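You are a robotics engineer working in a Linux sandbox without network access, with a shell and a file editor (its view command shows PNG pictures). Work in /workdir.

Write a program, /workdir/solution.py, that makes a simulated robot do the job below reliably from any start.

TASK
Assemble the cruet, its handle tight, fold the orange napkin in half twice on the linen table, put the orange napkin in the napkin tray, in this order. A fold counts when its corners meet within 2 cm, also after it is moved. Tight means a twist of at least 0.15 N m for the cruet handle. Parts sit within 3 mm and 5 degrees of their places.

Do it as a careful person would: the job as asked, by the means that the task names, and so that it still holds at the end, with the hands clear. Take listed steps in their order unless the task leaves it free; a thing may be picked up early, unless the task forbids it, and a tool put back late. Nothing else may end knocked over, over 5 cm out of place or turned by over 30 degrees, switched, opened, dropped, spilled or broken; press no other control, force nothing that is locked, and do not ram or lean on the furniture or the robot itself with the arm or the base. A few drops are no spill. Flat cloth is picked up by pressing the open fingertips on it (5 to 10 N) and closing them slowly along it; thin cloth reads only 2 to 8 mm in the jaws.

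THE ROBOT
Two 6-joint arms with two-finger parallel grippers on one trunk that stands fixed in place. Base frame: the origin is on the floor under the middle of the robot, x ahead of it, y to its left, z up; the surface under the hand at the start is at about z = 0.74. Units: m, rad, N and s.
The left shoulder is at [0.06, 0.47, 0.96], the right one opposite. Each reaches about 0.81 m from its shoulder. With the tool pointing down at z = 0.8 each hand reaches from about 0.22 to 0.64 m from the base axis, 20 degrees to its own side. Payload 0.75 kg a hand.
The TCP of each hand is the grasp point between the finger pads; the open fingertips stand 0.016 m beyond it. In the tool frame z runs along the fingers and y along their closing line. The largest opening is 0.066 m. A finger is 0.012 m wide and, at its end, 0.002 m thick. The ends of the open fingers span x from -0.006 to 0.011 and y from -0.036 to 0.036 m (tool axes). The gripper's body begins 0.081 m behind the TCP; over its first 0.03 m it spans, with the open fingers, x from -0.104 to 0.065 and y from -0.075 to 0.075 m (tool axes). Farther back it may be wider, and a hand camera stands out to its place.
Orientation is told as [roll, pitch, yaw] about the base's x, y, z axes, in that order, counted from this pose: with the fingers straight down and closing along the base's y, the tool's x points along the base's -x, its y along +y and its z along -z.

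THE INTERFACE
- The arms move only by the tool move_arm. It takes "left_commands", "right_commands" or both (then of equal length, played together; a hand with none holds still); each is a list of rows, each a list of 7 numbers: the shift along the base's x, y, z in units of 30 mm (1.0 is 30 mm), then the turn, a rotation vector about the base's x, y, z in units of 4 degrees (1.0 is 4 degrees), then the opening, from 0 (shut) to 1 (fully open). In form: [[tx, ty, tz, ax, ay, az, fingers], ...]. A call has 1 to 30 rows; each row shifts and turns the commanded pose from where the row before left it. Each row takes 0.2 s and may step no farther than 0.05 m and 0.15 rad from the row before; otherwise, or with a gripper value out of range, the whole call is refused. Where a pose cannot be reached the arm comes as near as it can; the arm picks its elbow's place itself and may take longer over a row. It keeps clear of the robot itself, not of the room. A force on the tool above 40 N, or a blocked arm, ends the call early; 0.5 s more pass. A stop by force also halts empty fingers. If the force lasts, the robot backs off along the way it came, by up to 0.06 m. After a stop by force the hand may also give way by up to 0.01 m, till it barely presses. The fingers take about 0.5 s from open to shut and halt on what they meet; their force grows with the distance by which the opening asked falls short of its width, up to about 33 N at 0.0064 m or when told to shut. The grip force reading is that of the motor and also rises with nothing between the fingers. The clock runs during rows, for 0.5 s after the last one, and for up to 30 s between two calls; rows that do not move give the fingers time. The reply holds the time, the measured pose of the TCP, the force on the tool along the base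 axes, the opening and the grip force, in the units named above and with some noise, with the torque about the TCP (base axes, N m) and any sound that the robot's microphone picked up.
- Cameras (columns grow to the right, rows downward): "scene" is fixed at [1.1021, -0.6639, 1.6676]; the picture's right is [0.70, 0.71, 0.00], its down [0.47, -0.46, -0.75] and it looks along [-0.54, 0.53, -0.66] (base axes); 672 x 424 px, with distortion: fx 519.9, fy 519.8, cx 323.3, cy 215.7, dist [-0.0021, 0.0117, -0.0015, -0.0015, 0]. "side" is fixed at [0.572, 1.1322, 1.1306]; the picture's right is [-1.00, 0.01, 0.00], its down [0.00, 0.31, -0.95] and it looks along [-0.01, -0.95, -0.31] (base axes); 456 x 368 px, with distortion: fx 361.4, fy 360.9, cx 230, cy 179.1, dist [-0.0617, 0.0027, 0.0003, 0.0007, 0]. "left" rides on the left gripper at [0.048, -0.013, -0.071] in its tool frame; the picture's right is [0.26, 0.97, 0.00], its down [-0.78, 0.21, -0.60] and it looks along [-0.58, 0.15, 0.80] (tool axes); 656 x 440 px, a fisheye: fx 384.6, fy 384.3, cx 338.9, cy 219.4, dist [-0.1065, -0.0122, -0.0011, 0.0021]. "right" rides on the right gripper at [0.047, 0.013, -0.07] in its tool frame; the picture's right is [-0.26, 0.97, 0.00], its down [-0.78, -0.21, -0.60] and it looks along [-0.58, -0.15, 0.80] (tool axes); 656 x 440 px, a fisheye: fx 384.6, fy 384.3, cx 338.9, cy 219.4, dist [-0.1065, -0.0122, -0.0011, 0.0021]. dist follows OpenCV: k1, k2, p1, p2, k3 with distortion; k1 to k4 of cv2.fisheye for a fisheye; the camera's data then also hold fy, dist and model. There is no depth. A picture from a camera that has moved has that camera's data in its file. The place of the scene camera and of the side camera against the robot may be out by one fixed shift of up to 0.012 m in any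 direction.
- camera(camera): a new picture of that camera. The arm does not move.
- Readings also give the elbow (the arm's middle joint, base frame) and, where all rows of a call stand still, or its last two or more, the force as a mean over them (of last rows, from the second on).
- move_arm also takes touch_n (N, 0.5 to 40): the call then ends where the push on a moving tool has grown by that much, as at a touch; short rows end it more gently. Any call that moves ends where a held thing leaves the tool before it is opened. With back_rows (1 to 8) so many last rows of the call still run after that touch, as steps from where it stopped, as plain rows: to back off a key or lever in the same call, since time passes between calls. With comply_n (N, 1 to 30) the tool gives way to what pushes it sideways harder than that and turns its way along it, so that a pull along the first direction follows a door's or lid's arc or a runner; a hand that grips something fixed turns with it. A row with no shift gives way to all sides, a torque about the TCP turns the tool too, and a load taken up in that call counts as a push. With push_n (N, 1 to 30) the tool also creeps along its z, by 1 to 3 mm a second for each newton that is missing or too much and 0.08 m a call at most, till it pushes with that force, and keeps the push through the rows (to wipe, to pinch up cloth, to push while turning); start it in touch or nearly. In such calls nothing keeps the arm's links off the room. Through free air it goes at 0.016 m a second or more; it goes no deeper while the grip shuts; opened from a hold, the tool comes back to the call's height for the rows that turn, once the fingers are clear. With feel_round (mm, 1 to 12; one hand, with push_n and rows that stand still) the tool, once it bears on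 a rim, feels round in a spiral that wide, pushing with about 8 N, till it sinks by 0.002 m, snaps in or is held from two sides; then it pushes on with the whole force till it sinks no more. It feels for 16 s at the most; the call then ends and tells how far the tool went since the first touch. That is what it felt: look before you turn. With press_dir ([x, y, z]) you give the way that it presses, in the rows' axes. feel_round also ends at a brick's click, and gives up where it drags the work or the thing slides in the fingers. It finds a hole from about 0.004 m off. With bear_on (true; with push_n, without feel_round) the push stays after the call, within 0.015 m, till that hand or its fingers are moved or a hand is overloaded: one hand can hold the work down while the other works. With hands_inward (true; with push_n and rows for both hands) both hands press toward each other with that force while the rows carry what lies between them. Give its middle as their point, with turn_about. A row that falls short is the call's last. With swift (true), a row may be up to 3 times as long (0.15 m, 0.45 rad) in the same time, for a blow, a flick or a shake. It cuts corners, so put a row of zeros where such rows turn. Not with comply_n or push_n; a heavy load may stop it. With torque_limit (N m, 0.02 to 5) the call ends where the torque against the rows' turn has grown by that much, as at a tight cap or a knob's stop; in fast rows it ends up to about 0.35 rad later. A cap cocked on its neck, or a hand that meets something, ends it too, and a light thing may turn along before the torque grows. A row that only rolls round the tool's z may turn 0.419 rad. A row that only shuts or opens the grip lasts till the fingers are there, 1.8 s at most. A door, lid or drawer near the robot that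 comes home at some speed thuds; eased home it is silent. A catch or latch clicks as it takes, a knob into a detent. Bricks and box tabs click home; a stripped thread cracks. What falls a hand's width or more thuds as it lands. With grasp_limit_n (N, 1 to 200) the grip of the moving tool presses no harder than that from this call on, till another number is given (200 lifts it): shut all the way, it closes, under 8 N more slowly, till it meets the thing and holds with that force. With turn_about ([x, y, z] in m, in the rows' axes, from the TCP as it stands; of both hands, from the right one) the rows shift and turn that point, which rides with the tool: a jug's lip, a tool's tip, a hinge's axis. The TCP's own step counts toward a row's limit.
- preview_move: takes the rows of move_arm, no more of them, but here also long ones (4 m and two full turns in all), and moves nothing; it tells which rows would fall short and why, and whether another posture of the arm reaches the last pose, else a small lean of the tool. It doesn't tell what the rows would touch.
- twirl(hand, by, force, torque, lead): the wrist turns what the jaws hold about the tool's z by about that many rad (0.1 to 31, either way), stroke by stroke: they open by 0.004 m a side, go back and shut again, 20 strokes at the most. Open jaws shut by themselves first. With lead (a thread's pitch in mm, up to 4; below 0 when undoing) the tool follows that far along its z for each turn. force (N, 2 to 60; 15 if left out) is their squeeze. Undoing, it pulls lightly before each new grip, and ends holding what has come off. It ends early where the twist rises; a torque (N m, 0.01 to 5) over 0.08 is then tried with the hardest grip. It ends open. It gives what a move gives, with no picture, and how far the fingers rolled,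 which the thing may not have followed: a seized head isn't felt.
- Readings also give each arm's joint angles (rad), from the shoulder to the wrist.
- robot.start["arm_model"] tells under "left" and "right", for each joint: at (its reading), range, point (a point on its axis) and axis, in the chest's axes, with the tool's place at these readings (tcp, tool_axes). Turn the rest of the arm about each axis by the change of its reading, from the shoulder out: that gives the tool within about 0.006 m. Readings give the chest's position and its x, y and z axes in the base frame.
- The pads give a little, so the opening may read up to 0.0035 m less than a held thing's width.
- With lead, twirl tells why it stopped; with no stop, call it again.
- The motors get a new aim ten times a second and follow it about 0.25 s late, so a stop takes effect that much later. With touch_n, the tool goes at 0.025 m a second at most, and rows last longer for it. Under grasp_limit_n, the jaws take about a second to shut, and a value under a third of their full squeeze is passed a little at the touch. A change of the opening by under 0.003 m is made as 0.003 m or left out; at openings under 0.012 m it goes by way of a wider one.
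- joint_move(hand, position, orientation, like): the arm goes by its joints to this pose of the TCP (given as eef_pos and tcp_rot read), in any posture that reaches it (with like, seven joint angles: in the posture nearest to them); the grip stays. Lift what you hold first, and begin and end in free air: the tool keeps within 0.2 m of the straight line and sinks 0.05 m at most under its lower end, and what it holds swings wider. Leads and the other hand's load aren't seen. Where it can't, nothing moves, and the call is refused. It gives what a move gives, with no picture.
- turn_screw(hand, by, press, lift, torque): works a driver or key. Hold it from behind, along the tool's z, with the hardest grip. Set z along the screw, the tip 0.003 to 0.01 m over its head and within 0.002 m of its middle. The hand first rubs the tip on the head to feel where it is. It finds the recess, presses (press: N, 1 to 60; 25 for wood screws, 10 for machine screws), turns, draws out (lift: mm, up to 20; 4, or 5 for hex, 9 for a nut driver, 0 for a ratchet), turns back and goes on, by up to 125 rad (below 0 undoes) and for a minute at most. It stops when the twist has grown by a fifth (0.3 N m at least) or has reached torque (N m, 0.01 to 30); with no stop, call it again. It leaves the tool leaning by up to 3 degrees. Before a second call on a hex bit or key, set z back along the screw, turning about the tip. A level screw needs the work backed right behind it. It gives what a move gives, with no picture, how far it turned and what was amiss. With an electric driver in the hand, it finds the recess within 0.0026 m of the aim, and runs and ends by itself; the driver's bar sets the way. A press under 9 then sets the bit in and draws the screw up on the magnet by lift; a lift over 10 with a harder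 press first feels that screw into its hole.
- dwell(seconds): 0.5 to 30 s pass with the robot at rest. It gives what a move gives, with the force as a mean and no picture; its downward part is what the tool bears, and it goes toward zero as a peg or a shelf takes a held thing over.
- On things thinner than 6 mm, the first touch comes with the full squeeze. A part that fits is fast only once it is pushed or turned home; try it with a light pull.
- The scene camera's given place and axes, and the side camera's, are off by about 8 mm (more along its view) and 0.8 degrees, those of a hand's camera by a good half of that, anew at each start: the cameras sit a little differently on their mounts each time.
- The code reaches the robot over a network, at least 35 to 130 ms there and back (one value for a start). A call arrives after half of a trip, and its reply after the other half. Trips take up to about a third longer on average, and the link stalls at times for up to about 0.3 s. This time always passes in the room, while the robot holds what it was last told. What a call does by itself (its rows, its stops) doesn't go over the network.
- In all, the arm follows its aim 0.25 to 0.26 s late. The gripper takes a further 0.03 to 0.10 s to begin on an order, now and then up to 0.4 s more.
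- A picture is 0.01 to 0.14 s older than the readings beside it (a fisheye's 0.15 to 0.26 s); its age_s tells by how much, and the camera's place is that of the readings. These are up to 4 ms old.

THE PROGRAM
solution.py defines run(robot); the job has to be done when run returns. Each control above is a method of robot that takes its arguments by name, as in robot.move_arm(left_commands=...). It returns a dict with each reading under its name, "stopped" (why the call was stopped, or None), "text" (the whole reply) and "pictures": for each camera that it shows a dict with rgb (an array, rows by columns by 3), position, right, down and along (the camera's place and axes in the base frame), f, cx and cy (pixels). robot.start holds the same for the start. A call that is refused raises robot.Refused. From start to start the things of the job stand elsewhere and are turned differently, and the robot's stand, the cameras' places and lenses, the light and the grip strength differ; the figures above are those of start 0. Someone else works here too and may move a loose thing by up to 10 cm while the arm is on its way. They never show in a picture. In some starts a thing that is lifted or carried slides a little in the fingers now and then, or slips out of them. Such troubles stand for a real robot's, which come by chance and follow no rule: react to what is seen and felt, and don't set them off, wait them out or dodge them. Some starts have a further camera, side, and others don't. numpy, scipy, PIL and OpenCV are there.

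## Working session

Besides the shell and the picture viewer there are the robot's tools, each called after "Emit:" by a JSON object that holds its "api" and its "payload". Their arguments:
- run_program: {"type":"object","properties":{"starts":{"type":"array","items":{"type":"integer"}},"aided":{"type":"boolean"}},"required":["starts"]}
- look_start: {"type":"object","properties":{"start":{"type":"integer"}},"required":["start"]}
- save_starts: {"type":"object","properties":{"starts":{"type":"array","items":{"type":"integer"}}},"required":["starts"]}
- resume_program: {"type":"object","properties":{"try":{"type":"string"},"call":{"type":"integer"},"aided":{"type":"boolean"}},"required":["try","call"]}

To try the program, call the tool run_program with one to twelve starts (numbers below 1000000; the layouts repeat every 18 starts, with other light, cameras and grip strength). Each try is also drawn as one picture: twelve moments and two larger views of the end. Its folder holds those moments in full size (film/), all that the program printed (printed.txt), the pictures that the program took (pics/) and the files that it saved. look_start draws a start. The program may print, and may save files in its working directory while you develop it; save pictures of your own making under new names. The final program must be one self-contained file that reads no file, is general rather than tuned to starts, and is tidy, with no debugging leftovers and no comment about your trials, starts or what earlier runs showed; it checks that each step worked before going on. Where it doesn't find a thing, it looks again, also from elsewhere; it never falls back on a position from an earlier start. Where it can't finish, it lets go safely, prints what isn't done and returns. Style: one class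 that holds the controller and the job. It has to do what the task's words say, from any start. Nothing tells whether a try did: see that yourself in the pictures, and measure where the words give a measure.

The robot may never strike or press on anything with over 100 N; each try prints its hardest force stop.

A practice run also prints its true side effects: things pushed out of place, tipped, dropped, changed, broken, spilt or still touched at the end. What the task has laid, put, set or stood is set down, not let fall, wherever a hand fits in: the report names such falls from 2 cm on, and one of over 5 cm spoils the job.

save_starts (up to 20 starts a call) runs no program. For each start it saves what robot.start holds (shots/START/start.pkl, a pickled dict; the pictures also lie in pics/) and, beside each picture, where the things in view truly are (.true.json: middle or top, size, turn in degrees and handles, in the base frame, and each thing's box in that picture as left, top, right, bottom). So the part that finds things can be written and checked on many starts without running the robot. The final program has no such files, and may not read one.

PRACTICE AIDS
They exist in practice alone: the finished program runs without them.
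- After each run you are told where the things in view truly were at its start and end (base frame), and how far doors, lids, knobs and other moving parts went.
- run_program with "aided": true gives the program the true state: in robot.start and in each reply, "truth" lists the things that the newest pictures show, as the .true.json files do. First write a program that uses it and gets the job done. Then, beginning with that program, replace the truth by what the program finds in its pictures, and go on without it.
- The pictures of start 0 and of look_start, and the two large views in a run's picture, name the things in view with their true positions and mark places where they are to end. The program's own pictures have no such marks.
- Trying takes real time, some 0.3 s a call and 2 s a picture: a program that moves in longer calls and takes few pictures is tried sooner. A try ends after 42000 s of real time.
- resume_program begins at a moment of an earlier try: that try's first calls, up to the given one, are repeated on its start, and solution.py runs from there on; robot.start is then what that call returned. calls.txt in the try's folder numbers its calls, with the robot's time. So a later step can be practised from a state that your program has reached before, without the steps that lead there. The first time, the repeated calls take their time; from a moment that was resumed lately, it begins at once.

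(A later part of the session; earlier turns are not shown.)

```bash
cd /workdir && cat src/10_head.py src/30_control.py src/60_napkin_see.py src/80_run.py; cat dev/sc.py; cat tmp/nap.py
```

```text
"""Assemble the cruet, fold the orange napkin twice and lay it in the napkin tray."""
import re
from itertools import cycle, repeat
from types import SimpleNamespace as Record

import cv2
import numpy as np
from scipy.optimize import least_squares
from scipy.spatial.transform import Rotation

HANDS = ("left", "right")
UP = np.array([0.0, 0.0, 1.0])
UPRIGHT = np.eye(3)
FINGERS_DOWN = np.diag([-1.0, 1.0, -1.0])
JOINTS = [0, 1, 3, 4, 5, 6]           # the readings that belong to real joints
OPENING = 0.066
TIP = 0.016                           # fingertips beyond the TCP
TIPS = np.array([0.0033, 0, TIP])     # their middle, in the tool frame
TABLE_Z = 0.74
TRAY_Z = TABLE_Z + 0.004              # floor of the cruet tray
CLOTH_Z = TABLE_Z + 0.001
SIDE = {"left": 1, "right": -1}

# A joint rests off its aim by its sag and its friction; both grow with gravity's lever (m).
SAG = np.array([0.0, 0.026, 0.018, 0.063, 0.040, 0.0])
FRICTION = np.array([0.0045, 0.001, 0.0, 0.0033, 0.0024, 0.0057])
FRICTION_BY_LEVER = np.array([0.0, 0.0154, 0.028, 0.058, 0.018, 0.0])

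# How far an arm may be from its model (joints, shift, base tilt, turn of its camera), and the scene camera.
ARM_DOUBT = np.r_[np.radians([1.2, 0.5, 0.5, 3, 3, 3]), [0.004] * 3, np.radians([0.3, 0.3, 0.4, 0.4, 0.4])]
SCENE_DOUBT = np.r_[[0.01] * 3, [0.012] * 3]

# How far a thing's place (3) and turn (3) may be from where it is expected.
ROUGH = [0.02, 0.02, 0.01, 0.06, 0.06, 0.2]
STANDING = [0.01, 0.01, 0.0015, 0.002, 0.002, 0.1]
FALLEN = [0.01, 0.01, 0.001, 0.015, 0.015, 0.2]
GRIPPED = [0.005, 0.001, 0.005, 0.004, 0.04, 0.001]

# Merits of a match between a shape and a picture.
LIKELY, SURE = 0.45, 0.6
NO_MATCH = Record(merit=0.0)

# Straight edges of a finger's silhouette and two convex blocks that cover it:
# tool frame, y counted outward from the pad.
FINGER_EDGES = np.array([[(15.48, 17.39, -20), (8.2, 1.69, 16)],
                         [(7.5, 0.07, 15.86), (-1, 0.07, 15.86)],
                         [(-1.62, 0.07, 15.86), (-15.74, 3.94, -25)]]) / 1000
FINGER_BLOCKS = np.array([
    [(8.5, 0, 16), (-2, 0, 16), (8.5, 2, 16), (-2, 2, 16),
     (20, 5, -42), (20, 28, -42), (-22, 5, -42), (-22, 28, -42)],
    [(-22, 5, -42), (-22, 30, -42), (28, 6, -45), (28, 32, -45),
     (28, 7, -64), (28, 32, -64), (-32, 8, -70), (-32, 45, -70)]]) / 1000


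def turned_shape(solids, circles, rims=()):
    """A thing made of upright tubes (x, y, inner r, outer r, z0, z1) with circular edges (x, y, r, z)."""
    return Record(solids=np.array(solids) / 1000, circles=np.array([*rims, *circles]) / 1000, rims=len(rims))


def cruet_part(colour, seat, height, grip_z, waist, shape, profile):
    """seat: its place on the stand; grip_z, waist: the heights at which it is gripped standing and fallen over;
    shape, profile: its edges from above and from the side."""
    return Record(colour=colour, seat=np.array(seat), height=height, grip_z=grip_z, waist=waist,
                  shape=shape, profile=profile, radius=shape.solids[0, 3])


def pot(colour, x, y, r):
    body, shoulder, cap = (0, 0, 0, r, 0, 46), (0, 0, 0, 0.9 * r, 47, 50.5), (0, 0, 0, 0.8 * r, 52, 58)
    cap_edges = [(0, 0, 0.8 * r, 58), (0, 0, 0.8 * r, 52)]
    return cruet_part(colour, (x, y, 0.012), 0.062, 0.02, 0.025,
                      turned_shape([body, cap], cap_edges + [(0, 0, r, 46), (0, 0, r, 1.3)]),
                      turned_shape([body, shoulder, cap], cap_edges + [(0, 0, r, 0.8)]))


COLUMN = turned_shape([(0, 0, 0, 10.3, 0, 55)], [(0, 0, 10.3, 55), (0, 0, 3.1, 55), (0, 0, 10.3, 0)])
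HANDLE = turned_shape([(0, 0, 0, 12.5, 20, 35.7), (0, 0, 0, 11, 0, 10.5), (0, 0, 0, 9, 36, 39)],
                      [(0, 0, 12.5, 35.7), (0, 0, 12.5, 20), (0, 0, 11, 10.5), (0, 0, 11, 0)])
HANDLE_PROFILE = turned_shape([(0, 0, 0, 12.7, 21.5, 36), (0, 0, 0, 10.8, 0, 12.3), (0, 0, 0, 4.5, 12.3, 19)],
                              [(0, 0, 12.7, 36), (0, 0, 12.7, 21.5), (0, 0, 10.8, 12.3), (0, 0, 10.8, 0)])
PARTS = {"column": cruet_part("brown", (0, 0, 0.012), 0.055, 0.02, 0.028, COLUMN, COLUMN),
         "handle": cruet_part("gold", (0, 0, 0.067), 0.041, 0.007, 0.026, HANDLE, HANDLE_PROFILE),
         "mustard": pot("gold", -0.0333, -0.0333, 23.9), "oregano": pot("green", -0.0333, 0.0333, 18.4),
         "pepper": pot("black", 0.0333, 0.0333, 20.9), "salt": pot("white", 0.0333, -0.0333, 16)}
POTS = ("mustard", "oregano", "pepper", "salt")
RINGS = [(*PARTS[name].seat[:2] * 1000, PARTS[name].radius * 1000 + 4) for name in POTS]
RING_Z = 0.024
ROD_Z = 0.078
THREAD_Z = 0.070
CLEAR_Z = TRAY_Z + ROD_Z + 0.013      # above all of the cruet but its fitted handle
STAND_RADIUS = 0.0764
STAND = turned_shape(
    [(0, 0, 0, 76.4, 9, 12), (0, 0, 0, 2.8, 12, 76)] + [(x, y, r - 3.5, r, 12, 24) for x, y, r in RINGS],
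    [(0, 0, 76.4, 12.3)] + [(x, y, r - inset, z) for x, y, r in RINGS for inset, z in ((3.5, 24), (0, 12.3), (3.5, 12))],
    [(x, y, r, 24) for x, y, r in RINGS])
BRASS = np.array([0.3, 0.7, -0.8])    # colour weights under which a ring's rim stands out

# Where a fallen part is stood up again: on the open table, with the hand tipping square to the arm.
RIGHTING = Record(origin=np.array([0.42, -0.06, CLOTH_Z]), yaw=-0.72, lean=0.87)

# Strokes that screw the handle on; for the last one the pads, which hold best, lie on its knob.
RUN_DOWN = Record(angle=4.0, step=0.135, grip_z=0.01, push=0.003, torque=0.06)
NIP_UP = Record(angle=0.6, step=0.03, grip_z=0.022, push=0.007, torque=0.22)
TIGHT = 0.15

HALF = 0.177                          # of the napkin's side
RIM, RIM_Z = 0.23, TABLE_Z + 0.03     # the napkin tray's rim

# Where the arms reach well: the middle of the open napkin's near hem and of the folded one's, each facing
# into the cloth, and the point to which the strip's end is drawn before it is turned over.
OPEN_HEM = Record(origin=np.array([0.352, -0.01, CLOTH_Z]), yaw=0.0)
FOLDED_HEM = Record(origin=np.array([0.456, -0.1, CLOTH_Z]), yaw=0.94)
FAR_END = Record(origin=np.array([0.48, -0.05, CLOTH_Z]), yaw=-0.25)
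STRIP = 0.168

# How the napkin lies after no, one and two folds.
SPREAD = Record(name="open", size=(2 * HALF, 2 * HALF), yaw=OPEN_HEM.yaw)
HALVED = Record(name="folded in half", size=(2 * HALF, HALF), yaw=FOLDED_HEM.yaw - np.pi / 2)
QUARTERED = Record(name="folded twice", size=(HALF, HALF), yaw=FAR_END.yaw)

# Cloth gives as it is laid, so a held hem is aimed this far off the lower one (ahead, left, turn), and a held end
# with its left fingers this far off the lower end's open corners.
HEM_AIM = (-0.003, 0.0, -0.013)
END_AIM = (0.008, 0.146)


def under(slants, rolls, gap=0.03, opening=0.06, height=0.005, grip=(0.025, 0.024), swivel=0.0, lean=0.0,
          pitch=0.78, spin=0.0):
    """A way to slip the lower finger under a raised hem.

    slants, rolls: of the hand against the hem, as it enters and as it grips; gap: from the raised point;
    height: of the lower finger's tip; grip: how far from the corner's two edges; swivel: further slant for the grip;
    lean: of the hand as it looks for the corner; pitch, spin: of the tool."""
    return Record(**locals())


UNDER_PLEAT = under((0.65, 0.25), (0.5, 0.0), opening=0.055)
UNDER_CORNER = under((0.78, 0.3), (0.6, 0.0), gap=0.074, opening=OPENING, height=0.007)
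UNDER_FOLD = under((0.7, 0.5), (0.8, 0.0), gap=0.008, height=0.007, grip=(0.022, 0.024), swivel=0.65)
UNDER_PAIR = under((0.79, 0.79), (0.55, 0.55), grip=(0.022, 0.024), lean=0.35, pitch=0.7, spin=np.pi)
UNDER_SIDE = under((0.28, 0.0), (0.35, 0.0), opening=0.055, grip=(0.028, 0.085), spin=np.pi)

# Tilts of the open and the shut hand with which the first fold is scooped up, in turn until both layers come.
BITES = ((0.01, 0.05), (0.035, 0.08), (-0.015, 0.025))

# Paths of the fingertips (ahead, height, pitch and the left hand's roll), with a look before each new leg.
LAYING_OUT = ((-0.02, 0.342), (0.06, 0.292), (0.16, 0.19, 0.1))
LAYING_BACK = ((0.175, 0.128, 0.2), (0.125, 0.09, 0.5), (0.065, 0.035, 0.4, 0.1))
LAYING_ANEW = ((0.1, 0.085, 0.4), (0.165, 0.16, 0.15), (0.165, 0.135, 0.2), (0.12, 0.1, 0.5), (0.065, 0.043, 0.4, 0.1))
LAYING_DOWN = ((0.029, 0.012, 0.15),)
FLIPPING = (((-0.205, 0.17, -0.15),),
            ((-0.168, 0.158, -0.35), (-0.1, 0.092, -0.5), (-0.07, 0.06, -0.5)),
            ((-0.038, 0.022, -0.55), (-0.024, 0.006, -0.55)))
CARRYING = ((-0.17, 0.085, 0.7), (-0.06, 0.08, 0.7), (0.02, 0.05, 0.6), (0.05, 0.014, 0.3))


class Unfinished(Exception):
    """A step that could not be done."""


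class Missed(Unfinished):
    """A try at the napkin that failed and may be made again."""


class Job:
    """The controller of both arms and the steps of the job."""

    def __init__(self, robot):
        self.robot = robot
        self.reading = robot.start
        self.arms = {hand: self.arm_record(hand) for hand in HANDS}
        self.stand = None             # pose of the cruet stand
        self.places = {}              # foot of each part where it was last seen
        self.handled = set()          # the parts that have been in the hand
        self.seated = set()           # the parts that are on the stand
        self.sightings = []           # views with the pixels of landmarks in them
        self.marks = {}               # where each landmark lies
        self.scene_error = np.zeros(6)
        self.held = None              # pose of the part in the right hand, in the tool frame
        self.napkin = None            # its outline where it was last seen
        self.taken = {}               # the pose in which each hand last shut on the napkin
        self.span = 0.0               # between the fingertips that hold the napkin's hem
        self.bites = cycle(BITES)     # how the fold is scooped up next
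        self.grips = {}               # how each hand holds its corner

    # ---- Arms ----

    def arm_record(self, hand):
        start = self.robot.start
        model, chest = start["arm_model"][hand], np.array(start["chest position"])
        chain = Record(rest=np.array(model["at"])[JOINTS], points=np.array(model["point"])[JOINTS] + chest,
                       axes=unit(np.array(model["axis"])[JOINTS]), tcp=np.array(model["tcp"]) + chest,
                       tool=turn(turn_vector(np.array(model["tool_axes"]).T)))
        arm = Record(read=chain, true=chain, skew=np.zeros(3), senses=np.zeros(6), aim=self.read_pose(hand),
                     opening=OPENING, ranges=np.array(model["range"])[JOINTS])
        picture = start["pictures"][hand]
        tcp, tool = arm.aim
        arm.mount = (tool.T @ (picture["position"] - tcp), tool.T @ self.camera_axes(picture))
        return arm

    def read_pose(self, hand):
        return (np.array(self.reading[hand + "_eef_pos"]),
                Rotation.from_euler("xyz", self.reading[hand + "_tcp_rot"]).as_matrix() @ FINGERS_DOWN)

    def angles(self, hand):
        return inverse(self.arms[hand].read, self.read_pose(hand), np.array(self.reading[hand + "_joint angles"])[JOINTS])

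    def pose(self, hand):
        """Where the tool truly is."""
        return forward(self.arms[hand].true, self.angles(hand))[:2]

    def tips(self, hand):
        place, tool = self.pose(hand)
        return place + tool @ TIPS

    def reaches(self, hand, pose):
        arm = self.arms[hand]
        if overreach(arm.true, pose, 0.98).any():
            return False
        angles = inverse(arm.true, pose, self.angles(hand))
        return np.minimum(angles - arm.ranges[:, 0], arm.ranges[:, 1] - angles).min() > 0.025

    def tips_at(self, hand, place, tool, axis=None):
        """The pose with the fingertips at a place; to reach it the tool leans about an axis, or its closing line."""
        axis = tool[:, 1] if axis is None else axis
        tools = [turn(lean * axis) @ tool for lean in sorted(np.arange(-35, 36) * 0.04, key=abs)]
        poses = [(place - leaning @ TIPS, leaning) for leaning in tools if leaning[2, 2] < -0.7]
        return next((pose for pose in poses if self.reaches(hand, pose)),
                    min(poses, key=lambda pose: norm(overreach(self.arms[hand].true, pose, 0.9))))

    def width(self, hand):
        return self.reading[hand + "_grip_width"]

    def send(self, aims, **options):
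        """Play commanded poses, one a row, in as many calls as it takes; returns why it stopped early, if it did."""
        for first in range(0, max(map(len, aims.values())), 30):
            stopped = self.play({hand: poses[first:first + 30] for hand, poses in aims.items()}, **options)
            if stopped:
                return stopped
        return None

    def play(self, aims, openings=(), **options):
        """One call of move_arm, keeping track of the pose and the opening that each hand is left aiming at."""
        passed = {hand: [self.arms[hand].aim] for hand in aims}
        for hand, poses in aims.items():
            arm, rows = self.arms[hand], []
            for row, (place, tool) in enumerate(poses):
                arm.opening = openings[row] if row < len(openings) else arm.opening
                shift, spin = place - arm.aim[0], turn_vector(tool @ arm.aim[1].T)
                shift, spin = shift / max(1, norm(shift) / 0.049), spin / max(1, norm(spin) / 0.148)
                rows.append([*map(float, shift / 0.03), *map(float, spin / np.radians(4)), float(arm.opening / OPENING)])
                arm.aim = arm.aim[0] + shift, turn(spin) @ arm.aim[1]
                passed[hand].append(arm.aim)
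            options[hand + "_commands"] = rows
        self.reading = self.robot.move_arm(**options)
        stopped = self.reading["stopped"] or "".join(self.reading["text"].partition("out of reach")[1:]).split("\n")[0]
        for hand in aims if stopped else ():
            arm, (place, tool) = self.arms[hand], self.read_pose(hand)
            if "row's line" in stopped or not self.reading["stopped"]:
                row = int(re.search(r"rows? (\d+)", stopped)[1])
                start, end = passed[hand][row - 1:row + 1]
                way = unit(end[0] - start[0]) * (norm(end[0] - start[0]) > 1e-6)
                arm.aim = end[0] + way * ((place - end[0]) @ way), end[1]
            else:
                arm.aim = place, tool
        return stopped

    def follow(self, paths, rest=1, **options):
        """Lead the hands through true poses, one a row, with their joints' sag and friction made up for."""
        aims = {}
        for hand, path in paths.items():
            arm, angles, aims[hand] = self.arms[hand], self.angles(hand), []
            for pose in path:
                wanted = inverse(arm.true, pose, angles)
                arm.senses = np.clip(arm.senses + (wanted - angles) / 0.001, -1, 1)
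                angles = wanted
                led = np.clip(angles + joint_lead(arm.read, angles, arm.senses), *(arm.ranges + [0.025, -0.025]).T)
                aims[hand].append(forward(arm.read, led)[:2])
            aims[hand] += aims[hand][-1:] * rest
        return self.send(aims, **options)

    def move(self, *goals, step=0.025, **options):
        """Move in straight lines through goals, each a dict of a true pose for every hand that takes part."""
        paths = {hand: [self.pose(hand)] for hand in goals[0]}
        for goal in goals:
            count = max(max(norm(goal[hand][0] - path[-1][0]) / step,
                            norm(turn_vector(goal[hand][1] @ path[-1][1].T)) / 0.11) for hand, path in paths.items())
            for hand, path in paths.items():
                path += between(path[-1], goal[hand], int(count) + 1)
        return self.follow({hand: path[1:] for hand, path in paths.items()}, **options)

    def settle(self, hand, pose, point, within=0.0006):
        """Come down on a pose in the same way again and again, aiming off by the last miss of a point of the tool."""
        arm, (place, axes) = self.arms[hand], pose
        angles = inverse(arm.true, pose, self.angles(hand))
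        arm.senses = np.where(inverse(arm.true, (place - 0.01 * UP, axes), angles) < angles, -1.0, 1.0)
        for attempt in range(8):
            angles = inverse(arm.true, (place, axes), angles)
            back = angles + joint_lead(arm.read, angles, -arm.senses) - 0.006 * arm.senses
            ahead = angles + joint_lead(arm.read, angles, arm.senses)
            self.send({hand: [forward(arm.read, back + (ahead - back) * t)[:2] for t in (0, 0, 0.6, 0.85, 1, 1)]})
            tcp, tool = self.pose(hand)
            miss = pose[0] - tcp + (pose[1] - tool) @ point
            if norm(miss * [1, 1, 0.3]) < within + 0.00005 * attempt:
                break
            place = place + miss / min(attempt + 1.3, 3)

    def lower(self, hand, depth, step=0.002, **options):
        """Shift the aim truly straight down, so that the joints keep their lead."""
        arm = self.arms[hand]
        aim = inverse(arm.read, arm.aim, self.angles(hand))
        tcp, tool = forward(arm.true, aim)[:2]
        path = between((tcp, tool), (tcp - depth * UP, tool), min(int(abs(depth) / step) + 1, 29))
        return self.send({hand: [forward(arm.read, inverse(arm.true, pose, aim))[:2] for pose in path + path[-1:]]},
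                         **options)

    def roll(self, hand, angle, step, **options):
        """Turn the wrist alone, clockwise as the tool sees it."""
        place, tool = self.arms[hand].aim
        turns = np.linspace(0, angle, int(abs(angle) / step) + 2)[1:]
        return self.send({hand: [(place, tool @ turn(UP * a)) for a in turns]}, **options)

    def unroll(self, hand):
        """Turn the wrist to the middle of its range."""
        self.roll(hand, -self.angles(hand)[5], 0.145)

    def relax(self, hand):
        """Take the lead for friction out of the aim, so that the arm stays put when shaken."""
        arm, angles = self.arms[hand], self.angles(hand)
        arm.senses = np.zeros(6)
        self.send({hand: [forward(arm.read, angles + joint_lead(arm.read, angles, arm.senses))[:2]]})

    def stay(self, hands, rows, **options):
        return self.send({hand: [self.arms[hand].aim] * rows for hand in hands}, **options)

    def set_opening(self, hands, opening, rows=3, **options):
        for hand in hands:
            self.arms[hand].opening = min(opening, OPENING)
        return self.stay(hands, rows, **options)

    def reset_aim(self, hand):
        """In free air, give the arm an absolute aim, so that the commanded pose is known exactly."""
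        place, tool = self.read_pose(hand)
        place = place + 0.01 * UP
        try:
            self.reading = self.robot.joint_move(hand=hand, position=place.tolist(),
                                                 orientation=list(self.reading[hand + "_tcp_rot"]),
                                                 like=list(self.reading[hand + "_joint angles"]))
        except self.robot.Refused:
            return
        self.arms[hand].aim = place, tool

    # ---- Cameras ----

    @staticmethod
    def camera_axes(picture):
        return turn(turn_vector(np.array([picture["right"], picture["down"], picture["along"]]).T))

    def look(self, camera):
        """A new picture with its camera's true pose and a mask of the pixels that show the room."""
        picture = self.robot.camera(camera=camera)["pictures"][camera]
        rgb = np.asarray(picture["rgb"], np.float32)
        view = Record(camera=camera, rgb=rgb, image=cv2.GaussianBlur(255 * (rgb / 255) ** 0.75, (0, 0), 0.7),
                      focal=np.array([picture["f"], picture.get("fy", picture["f"])]),
                      centre=np.array([picture["cx"], picture["cy"]]), dist=np.array(picture.get("dist", [0.0] * 5)),
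                      fisheye=picture.get("model") == "fisheye",
                      given=(np.array(picture["position"]), self.camera_axes(picture)))
        free = np.zeros(rgb.shape[:2], np.float32)
        free[1:-1, 1:-1] = 1
        if camera in HANDS:
            view.angles = self.angles(camera)
            view.place, view.axes = self.arms[camera].mount
            for side in (-1, 1):
                for block in (FINGER_BLOCKS + [0, self.width(camera) / 2, 0]) * [1, side, 1]:
                    cloud = np.linspace(block[:, None], block[None], 6).reshape(-1, 3)
                    cv2.fillConvexPoly(free, cv2.convexHull(project(view, cloud).astype(np.int32)), 0)
        view.free = cv2.erode(free, np.ones((7, 7)))
        return self.located(view)

    def located(self, view):
        """The view with its camera's pose as the calibration now has it."""
        if view.camera in HANDS:
            arm = self.arms[view.camera]
            tcp, tool = forward(arm.true, view.angles)[:2]
            skewed = tool @ turn(arm.skew)
            view.place, view.axes = tcp + TIP * tool[:, 2] + skewed @ (arm.mount[0] - TIP * UP), skewed @ arm.mount[1]
        else:
            view.place, view.axes = view.given[0] + self.scene_error[:3], turn(self.scene_error[3:]) @ view.given[1]
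        return view

    def calibrate_camera(self, hand):
        """Find the hand camera's place on the tool from the dark fingers' edges; returns the share that fits."""
        arm, view = self.arms[hand], self.look(hand)
        view.place, view.axes = arm.mount
        points, tangents = [], []
        for side in (-1, 1):
            for start, end in (FINGER_EDGES + [0, self.width(hand) / 2, 0]) * [1, side, 1]:
                points.append(np.linspace(start, end, 22)[1:-1])
                tangents.append(np.tile((end - start) * side, (20, 1)))
        points, tangents = np.vstack(points), np.vstack(tangents)
        normals = edge_normals(view, points, tangents)[1]
        ticks = np.arange(-0.016, 0.0161, 0.001)
        shifts = np.stack(np.meshgrid(ticks, ticks[4:-4], ticks), -1).reshape(-1, 1, 3)
        pixels = project(view, points[::3] - shifts)
        light = np.log(cv2.GaussianBlur(view.rgb.max(2), (0, 0), 1.5) + 20)
        contrast = sample(light, pixels + 4 * normals[::3]) - sample(light, pixels - 4 * normals[::3])
        shift = shifts[np.clip(contrast, -0.8, 0.8).sum(1).argmax(), 0]
        for reach in (6, 3, 2):
            pixels, normals = edge_normals(view, points - shift, tangents)
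            offsets, strength = find_edges(view.image, pixels, normals, reach, np.full((len(pixels), 3), -0.5))
            targets, good = pixels + normals * offsets[:, None], strength > 10
            fit = least_squares(lambda s: ((project(view, points - s) - targets) * normals).sum(1) * good, shift,
                                loss="soft_l1", f_scale=0.4, x_scale=0.001)
            shift = fit.x
        share = np.mean(good & (np.abs(fit.fun) < 1.2))
        if share > 0.6:
            arm.mount = arm.mount[0] + shift, arm.mount[1]
        return share

    def note_marks(self, view, marks):
        """Keep the pixels at which a view shows landmarks."""
        if marks:
            self.marks.update(marks)
            self.sightings.append((view, list(marks), project(view, list(marks.values()))))

    def calibrate_arms(self):
        """Fit the arms' and cameras' errors to all landmarks seen; returns the share of sightings that agree."""
        doubt, names = np.r_[ARM_DOUBT, ARM_DOUBT, SCENE_DOUBT], list(self.marks)

        def misses(values):
            *arm_errors, self.scene_error = np.split(values[:len(doubt)] * doubt, [len(ARM_DOUBT), -6])
            for arm, errors in zip(self.arms.values(), arm_errors):
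                arm.true, arm.skew = with_errors(arm.read, errors), errors[-3:]
            for name, place in zip(names, values[len(doubt):].reshape(-1, 2) / 100):
                self.marks[name] = at_height(place, self.marks[name][2])
            return np.concatenate([(project(self.located(view), [self.marks[name] for name in seen]) - pixels).ravel()
                                   for view, seen, pixels in self.sightings])

        def costs(values, scale):
            miss = misses(values)
            return np.r_[2 * np.sign(miss) * scale * np.sqrt(np.log1p((miss / scale) ** 2)), values[:len(doubt)]]

        values = np.r_[np.zeros(len(doubt)), np.ravel([self.marks[name][:2] for name in names]) * 100]
        for scale in (20.0, 1.5):
            values = least_squares(costs, values, args=(scale,), max_nfev=25).x
        return np.mean(np.abs(misses(values)) < 2)

    # ---- Seeing the napkin and its tray ----

    def stand_back(self, ahead=0.3, aside=0.24):
        self.move({hand: self.tips_at(hand, np.array([ahead, aside * SIDE[hand], TABLE_Z + 0.23]),
                                      pointing_down(-0.9 * SIDE[hand])) for hand in HANDS}, step=0.04)
        for hand in HANDS:
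            self.reset_aim(hand)

    def overviews(self):
        """Pictures of the table from all cameras, with the hands somewhere else each time."""
        for spot in ((0.3, 0.24), (0.26, 0.4), (0.4, 0.45)):
            self.stand_back(*spot)
            yield [self.look(camera) for camera in ("scene", *HANDS)]

    def find_napkin(self, shape):
        """The outline of the napkin, which has to lie flat in that shape."""
        for views in self.overviews():
            for self.napkin in (cloth_outline(views, shape.yaw), cloth_outline(views[:1], shape.yaw)):
                if self.napkin and np.abs(self.napkin.size - shape.size - 0.008).max() < 0.036:
                    return self.napkin
        raise Unfinished(f"the napkin is not seen to lie {shape.name}")

    def check_unmoved(self, hands):
        """Before the fingers come down on the napkin, see that it still lies where it was found."""
        points = self.napkin.points[None, ::5]
        votes = sum(cloth_votes(view, points) / norm(points - view.place) for view in map(self.look, ("scene", *hands)))
        if np.mean(votes < 0) * self.napkin.size.min() > 0.035:
            raise Missed("the napkin has been moved")

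    def check_lifted(self, hand, start, end):
        """See that no layer has stayed on the table along a line from which the napkin was raised."""
        if np.mean(cloth_votes(self.look(hand), np.linspace(start, end, 20)[None]) > 0) > 0.4:
            raise Missed("a layer of the napkin has stayed on the table")

    def find_tray(self):
        """The middle of the napkin tray's rim and the way across it that leads to the left."""
        for spot, yaw in (((0.45, 0.3), 0.0), ((0.45, 0.3), -1.57), ((0.45, 0.45), 0.0), ((0.6, 0.3), 0.0)):
            self.move({"left": viewpoint(at_height(spot, TABLE_Z), 0.25, yaw, 0.13)}, step=0.04)
            tray = square_rim([self.look("scene"), self.look("left")], at_height(spot, RIM_Z))
            if tray:
                return tray
        raise Unfinished("the napkin tray is not to be seen")

    # ---- The whole job ----

    def persist(self, step):
        """Do a step, beginning anew when the napkin was missed."""
        for attempts_left in (3, 2, 1, 0):
            try:
                return step()
            except Missed:
                if not attempts_left:
                    raise
                self.set_down()

    def run(self):
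        steps = [("looking round", self.survey), ("assembling the cruet", self.assemble_cruet),
                 ("the napkin's first fold", self.first_fold), ("its second fold", self.second_fold),
                 ("putting it in the napkin tray", self.put_away)]
        try:
            while steps:
                self.persist(steps[0][1])
                steps.pop(0)
            print("The cruet is assembled and the folded napkin lies in its tray.")
        except (Unfinished, self.robot.Refused) as trouble:
            print(f"Stopped because {trouble}. Not done: {', '.join(name for name, _ in steps)}.")
            self.set_down()
        self.stand_back()


def run(robot):
    Job(robot).run()
"""scoop experiments: Y.P = (D pin depth, first opening, tilts, extra press)"""
from n4 import *
class Stop(Exception): pass
class Y(N4):
    def assemble_cruet(j): pass
    def watcher(j):
        P=Record(origin=off(j.f2,0,-.177),yaw=j.f2.yaw); j.arms['right'].opening=.066
        j.hover('right',P,UNDER_FOLD,.06); j.move({'right':j.spade_pose('right',P,UNDER_FOLD,-.05,.1,.006,0,.1)})
    extra=0
    def press(j,hand,pose):
        r=super().press(hand,pose)
        if j.extra: j.lower(hand,j.extra)
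        j.F=j.reading[hand+'_wrist_force'][2]; return r-j.extra*UP
    def bite(j,fold):
        D,W,tilts,j.extra=j.P[:4]; X=j.P[4] if len(j.P)>4 else .017
        openings = np.linspace(W, 0, 9)
        poses = [j.tips_at('left', off(fold, X, -D+o/2, 0.01), turn(-t*bearing(fold.yaw))@pointing_down(fold.yaw)) for o,t in zip(openings,np.linspace(*tilts,9))]
        j.pinch('left', poses, openings, 0.003 * bearing(fold.yaw - np.pi / 2)); return D
    def take_pair(j, fold, pair):
        j.f2=fold; fold.origin = j.find_corner("left", fold, UNDER_PAIR); j.S('flat'); D=j.bite(fold); j.S('shut')
        print('%%',j.P,'F',j.F,j.reading['left_wrist_force'][2],'pin',i(rel(fold,j.tips('left'))[:2]))
        top, tool = off(fold, 0.023, -D-.016, 0.058), turn(-0.8 * bearing(fold.yaw)) @ pointing_down(fold.yaw)
        j.move({"left": j.holding("left", top, tool)}, step=0.015)
        j.check_lifted("left", off(fold, 0.012, -D-.006), off(fold, 0.012, -D-.041))
        pair.origin = j.take_corner("right", pair, UNDER_FOLD, repeat(top - 0.02 * bearing(fold.yaw))).origin
    def slip_under(j,hand,corner,style,entry):
        if style is UNDER_FOLD:
            j.move({hand:j.spade_pose(hand,corner,style,-.05,entry-.015,.006,0,.1)}); j.pics('right'); print(j.robot.n,'profile')
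        super().slip_under(hand,corner,style,entry)
    def take_fold(j,fold,pair):
        j.S('pair'); raise Stop
    def set_down(j):
        if j.stage: print('FAIL',sys.exc_info()[1]); raise Stop
        super().set_down()
    def go(j,f):
        try: j.persist(f)
        except Stop: pass
import sys; sys.path[:0]=['/workdir/dev']
from n4 import *
class Y(N4):
    def assemble_cruet(j): pass
def run(robot): Y(robot).run()
```

```bash
cd /workdir && python3 tmp/k1.py 208 223 2>&1 | cut -c1-220 | head -50; cat tmp/k1.py
```

```text
208_65 f1  -5, -3 h 5 w 19 19 lift   0,  0 traced  -4,  3,  4 hand  -1, -1 end   3,  2 g 6 tray   6,  2 G 6
208_66 f1  -3,  2 h 4 w 36 35 lift  -4, -2 traced  -4,  0,  4 hand  -8, -7 end   5,  1 g 9 tray   7,  0 G 7
208_67 f1   2,  1 h 8 w 23 23 lift -11, 27 traced -14, 23,  4 hand -25, 10 end  12, 23 g 26 tray  23, 22 G 32
208_68 f1   1,  3 h13 w 24 24 lift -13, 20 traced -16, 20,  6 hand -24, 10 end 147,-167 g 223
208_69 f1  -5, -2 h 5 w 38 35 lift  -3,  3 traced  -2,  2,  4 hand   0, -4 end   3,  0 g 9 tray   7,  2 G 10
208_70 f1  -2, -2 h 6 w 61 31 lift   0, -1 traced  -4,  2,  2 hand  -5, -2 end   5, -1 g 7 tray   7,  0 G 9
208_71 f1  -5, -2 h 7 w 73 28 lift  -1,  1 traced  -1,  1,  3 hand   3, -2 end   0, -1 g 7 tray   5,  0 G 7
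208_72 f1  -2,  2 h 5 w 73 21 lift  -9, 13 traced -13, 18,  9 hand -30,  3 end  16, 23 g 28 tray  23, 25 G 34
208_73 f1  -4, -2 h15 w 37 37 lift  -4,  1 traced  -5,  2,  5 hand  -6, -5 end  12,  7 g 14 tray  17,  8 G 19
208_74 f1   1, -2 h 8 w 56 25 lift  -1,  7 traced  -2,  6,  2 hand  -4,  3 end   0, -3 g 8 tray   6,  1 G 10
208_75 f1  -2, -2 h 6 w 32 29 lift  -7, 11 traced -10, 12,  9 hand -20,  3 end  12, 11 g 30 tray  19, 15 G 29
208_76 f1  -1, -4 h17 w 39 36 lift   1,  2 traced  -2,  3,  2 hand  -3, -1 end   3, -6 g 17 tray   2, -1 G 16
223_67 f1   3,  3 h10 w 0 None lift None traced None hand None
223_68 f1  -4, -4 h 5 w 48 0 lift  -1,  1 traced  -2,  2,  3 hand  -8, -9
223_72 f1   1,  5 h13 w 34 0 lift  -8,  5 traced -14, 16, 12 hand -26,  2
223_75 f1  -4, -3 h 9 w 65 0 lift   1, -6 traced  -1,  0,  3 hand   0, -7
223_80 f1   1,  2 h 8 w 63 0 lift  -7, 13 traced  -8, 14,  7 hand -20,  3
223_88 f1   1,  2 h 8 w 23 None lift  -3,  6 traced  -5,  0,  0 hand None
223_89 f1   1,  1 h 8 w 32 0 lift  -5,  9 traced  -8,  9,  6 hand -10,  1
223_90 f1   1,  5 h12 w 22 0 lift  -8, 12 traced -11, 14,  9 hand -18,  2
import sys,re,glob,numpy as np
V=lambda s:np.array(eval(s))
f=lambda v:','.join(f'{x:3d}' for x in v)
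for r in sys.argv[1:]:
  for d in sorted(glob.glob(f'/workdir/runs/{r}_*')):
    try: T=open(d+'/out.txt').read()
    except: continue
    if '## fold1' not in T: continue
    T=T[T.rindex('## fold1'):]
    a=re.search(r'fold1 0-3(\S+) 1-2(\S+).*top (\d+)',T); w=re.search(r'shut w\[(\d+)',T)
    l=re.search(r'fit \S+ moved \S+ \S+ true 0(\S+) 3(\S+)',T); m=re.search(r'margin .* 0(\[\S+) 3(\S+)',T); s=re.search(r'shut w(\S+) r 0(\S+) 3(\S+)',T)
    e=re.search(r'fold2 span (\S+) 3-2(\S+) 0-2(\S+) 1-2(\S+).*gap (\d+)',T); t=re.search(r'## tray 3-2(\S+) 0-2(\S+) 1-2(\S+).*gap (\d+)',T)
    print(d[14:].replace('start',''),'f1',f(V(a[1])),'h%2s'%a[3],'w',w and w[1],s and V(s[1])[0],'lift',l and f(V(l[1])-V(l[2])),'traced',m and f(V(m[1])-V(m[2])),'hand',s and f((V(s[2])-V(s[3]))[::2]),*(['end',f(V(e[3])-V(e[2])),'g',e[5]] if e else []),*(['tray',f(V(t[2])-V(t[1])),'G',t[4]] if t else []))
```

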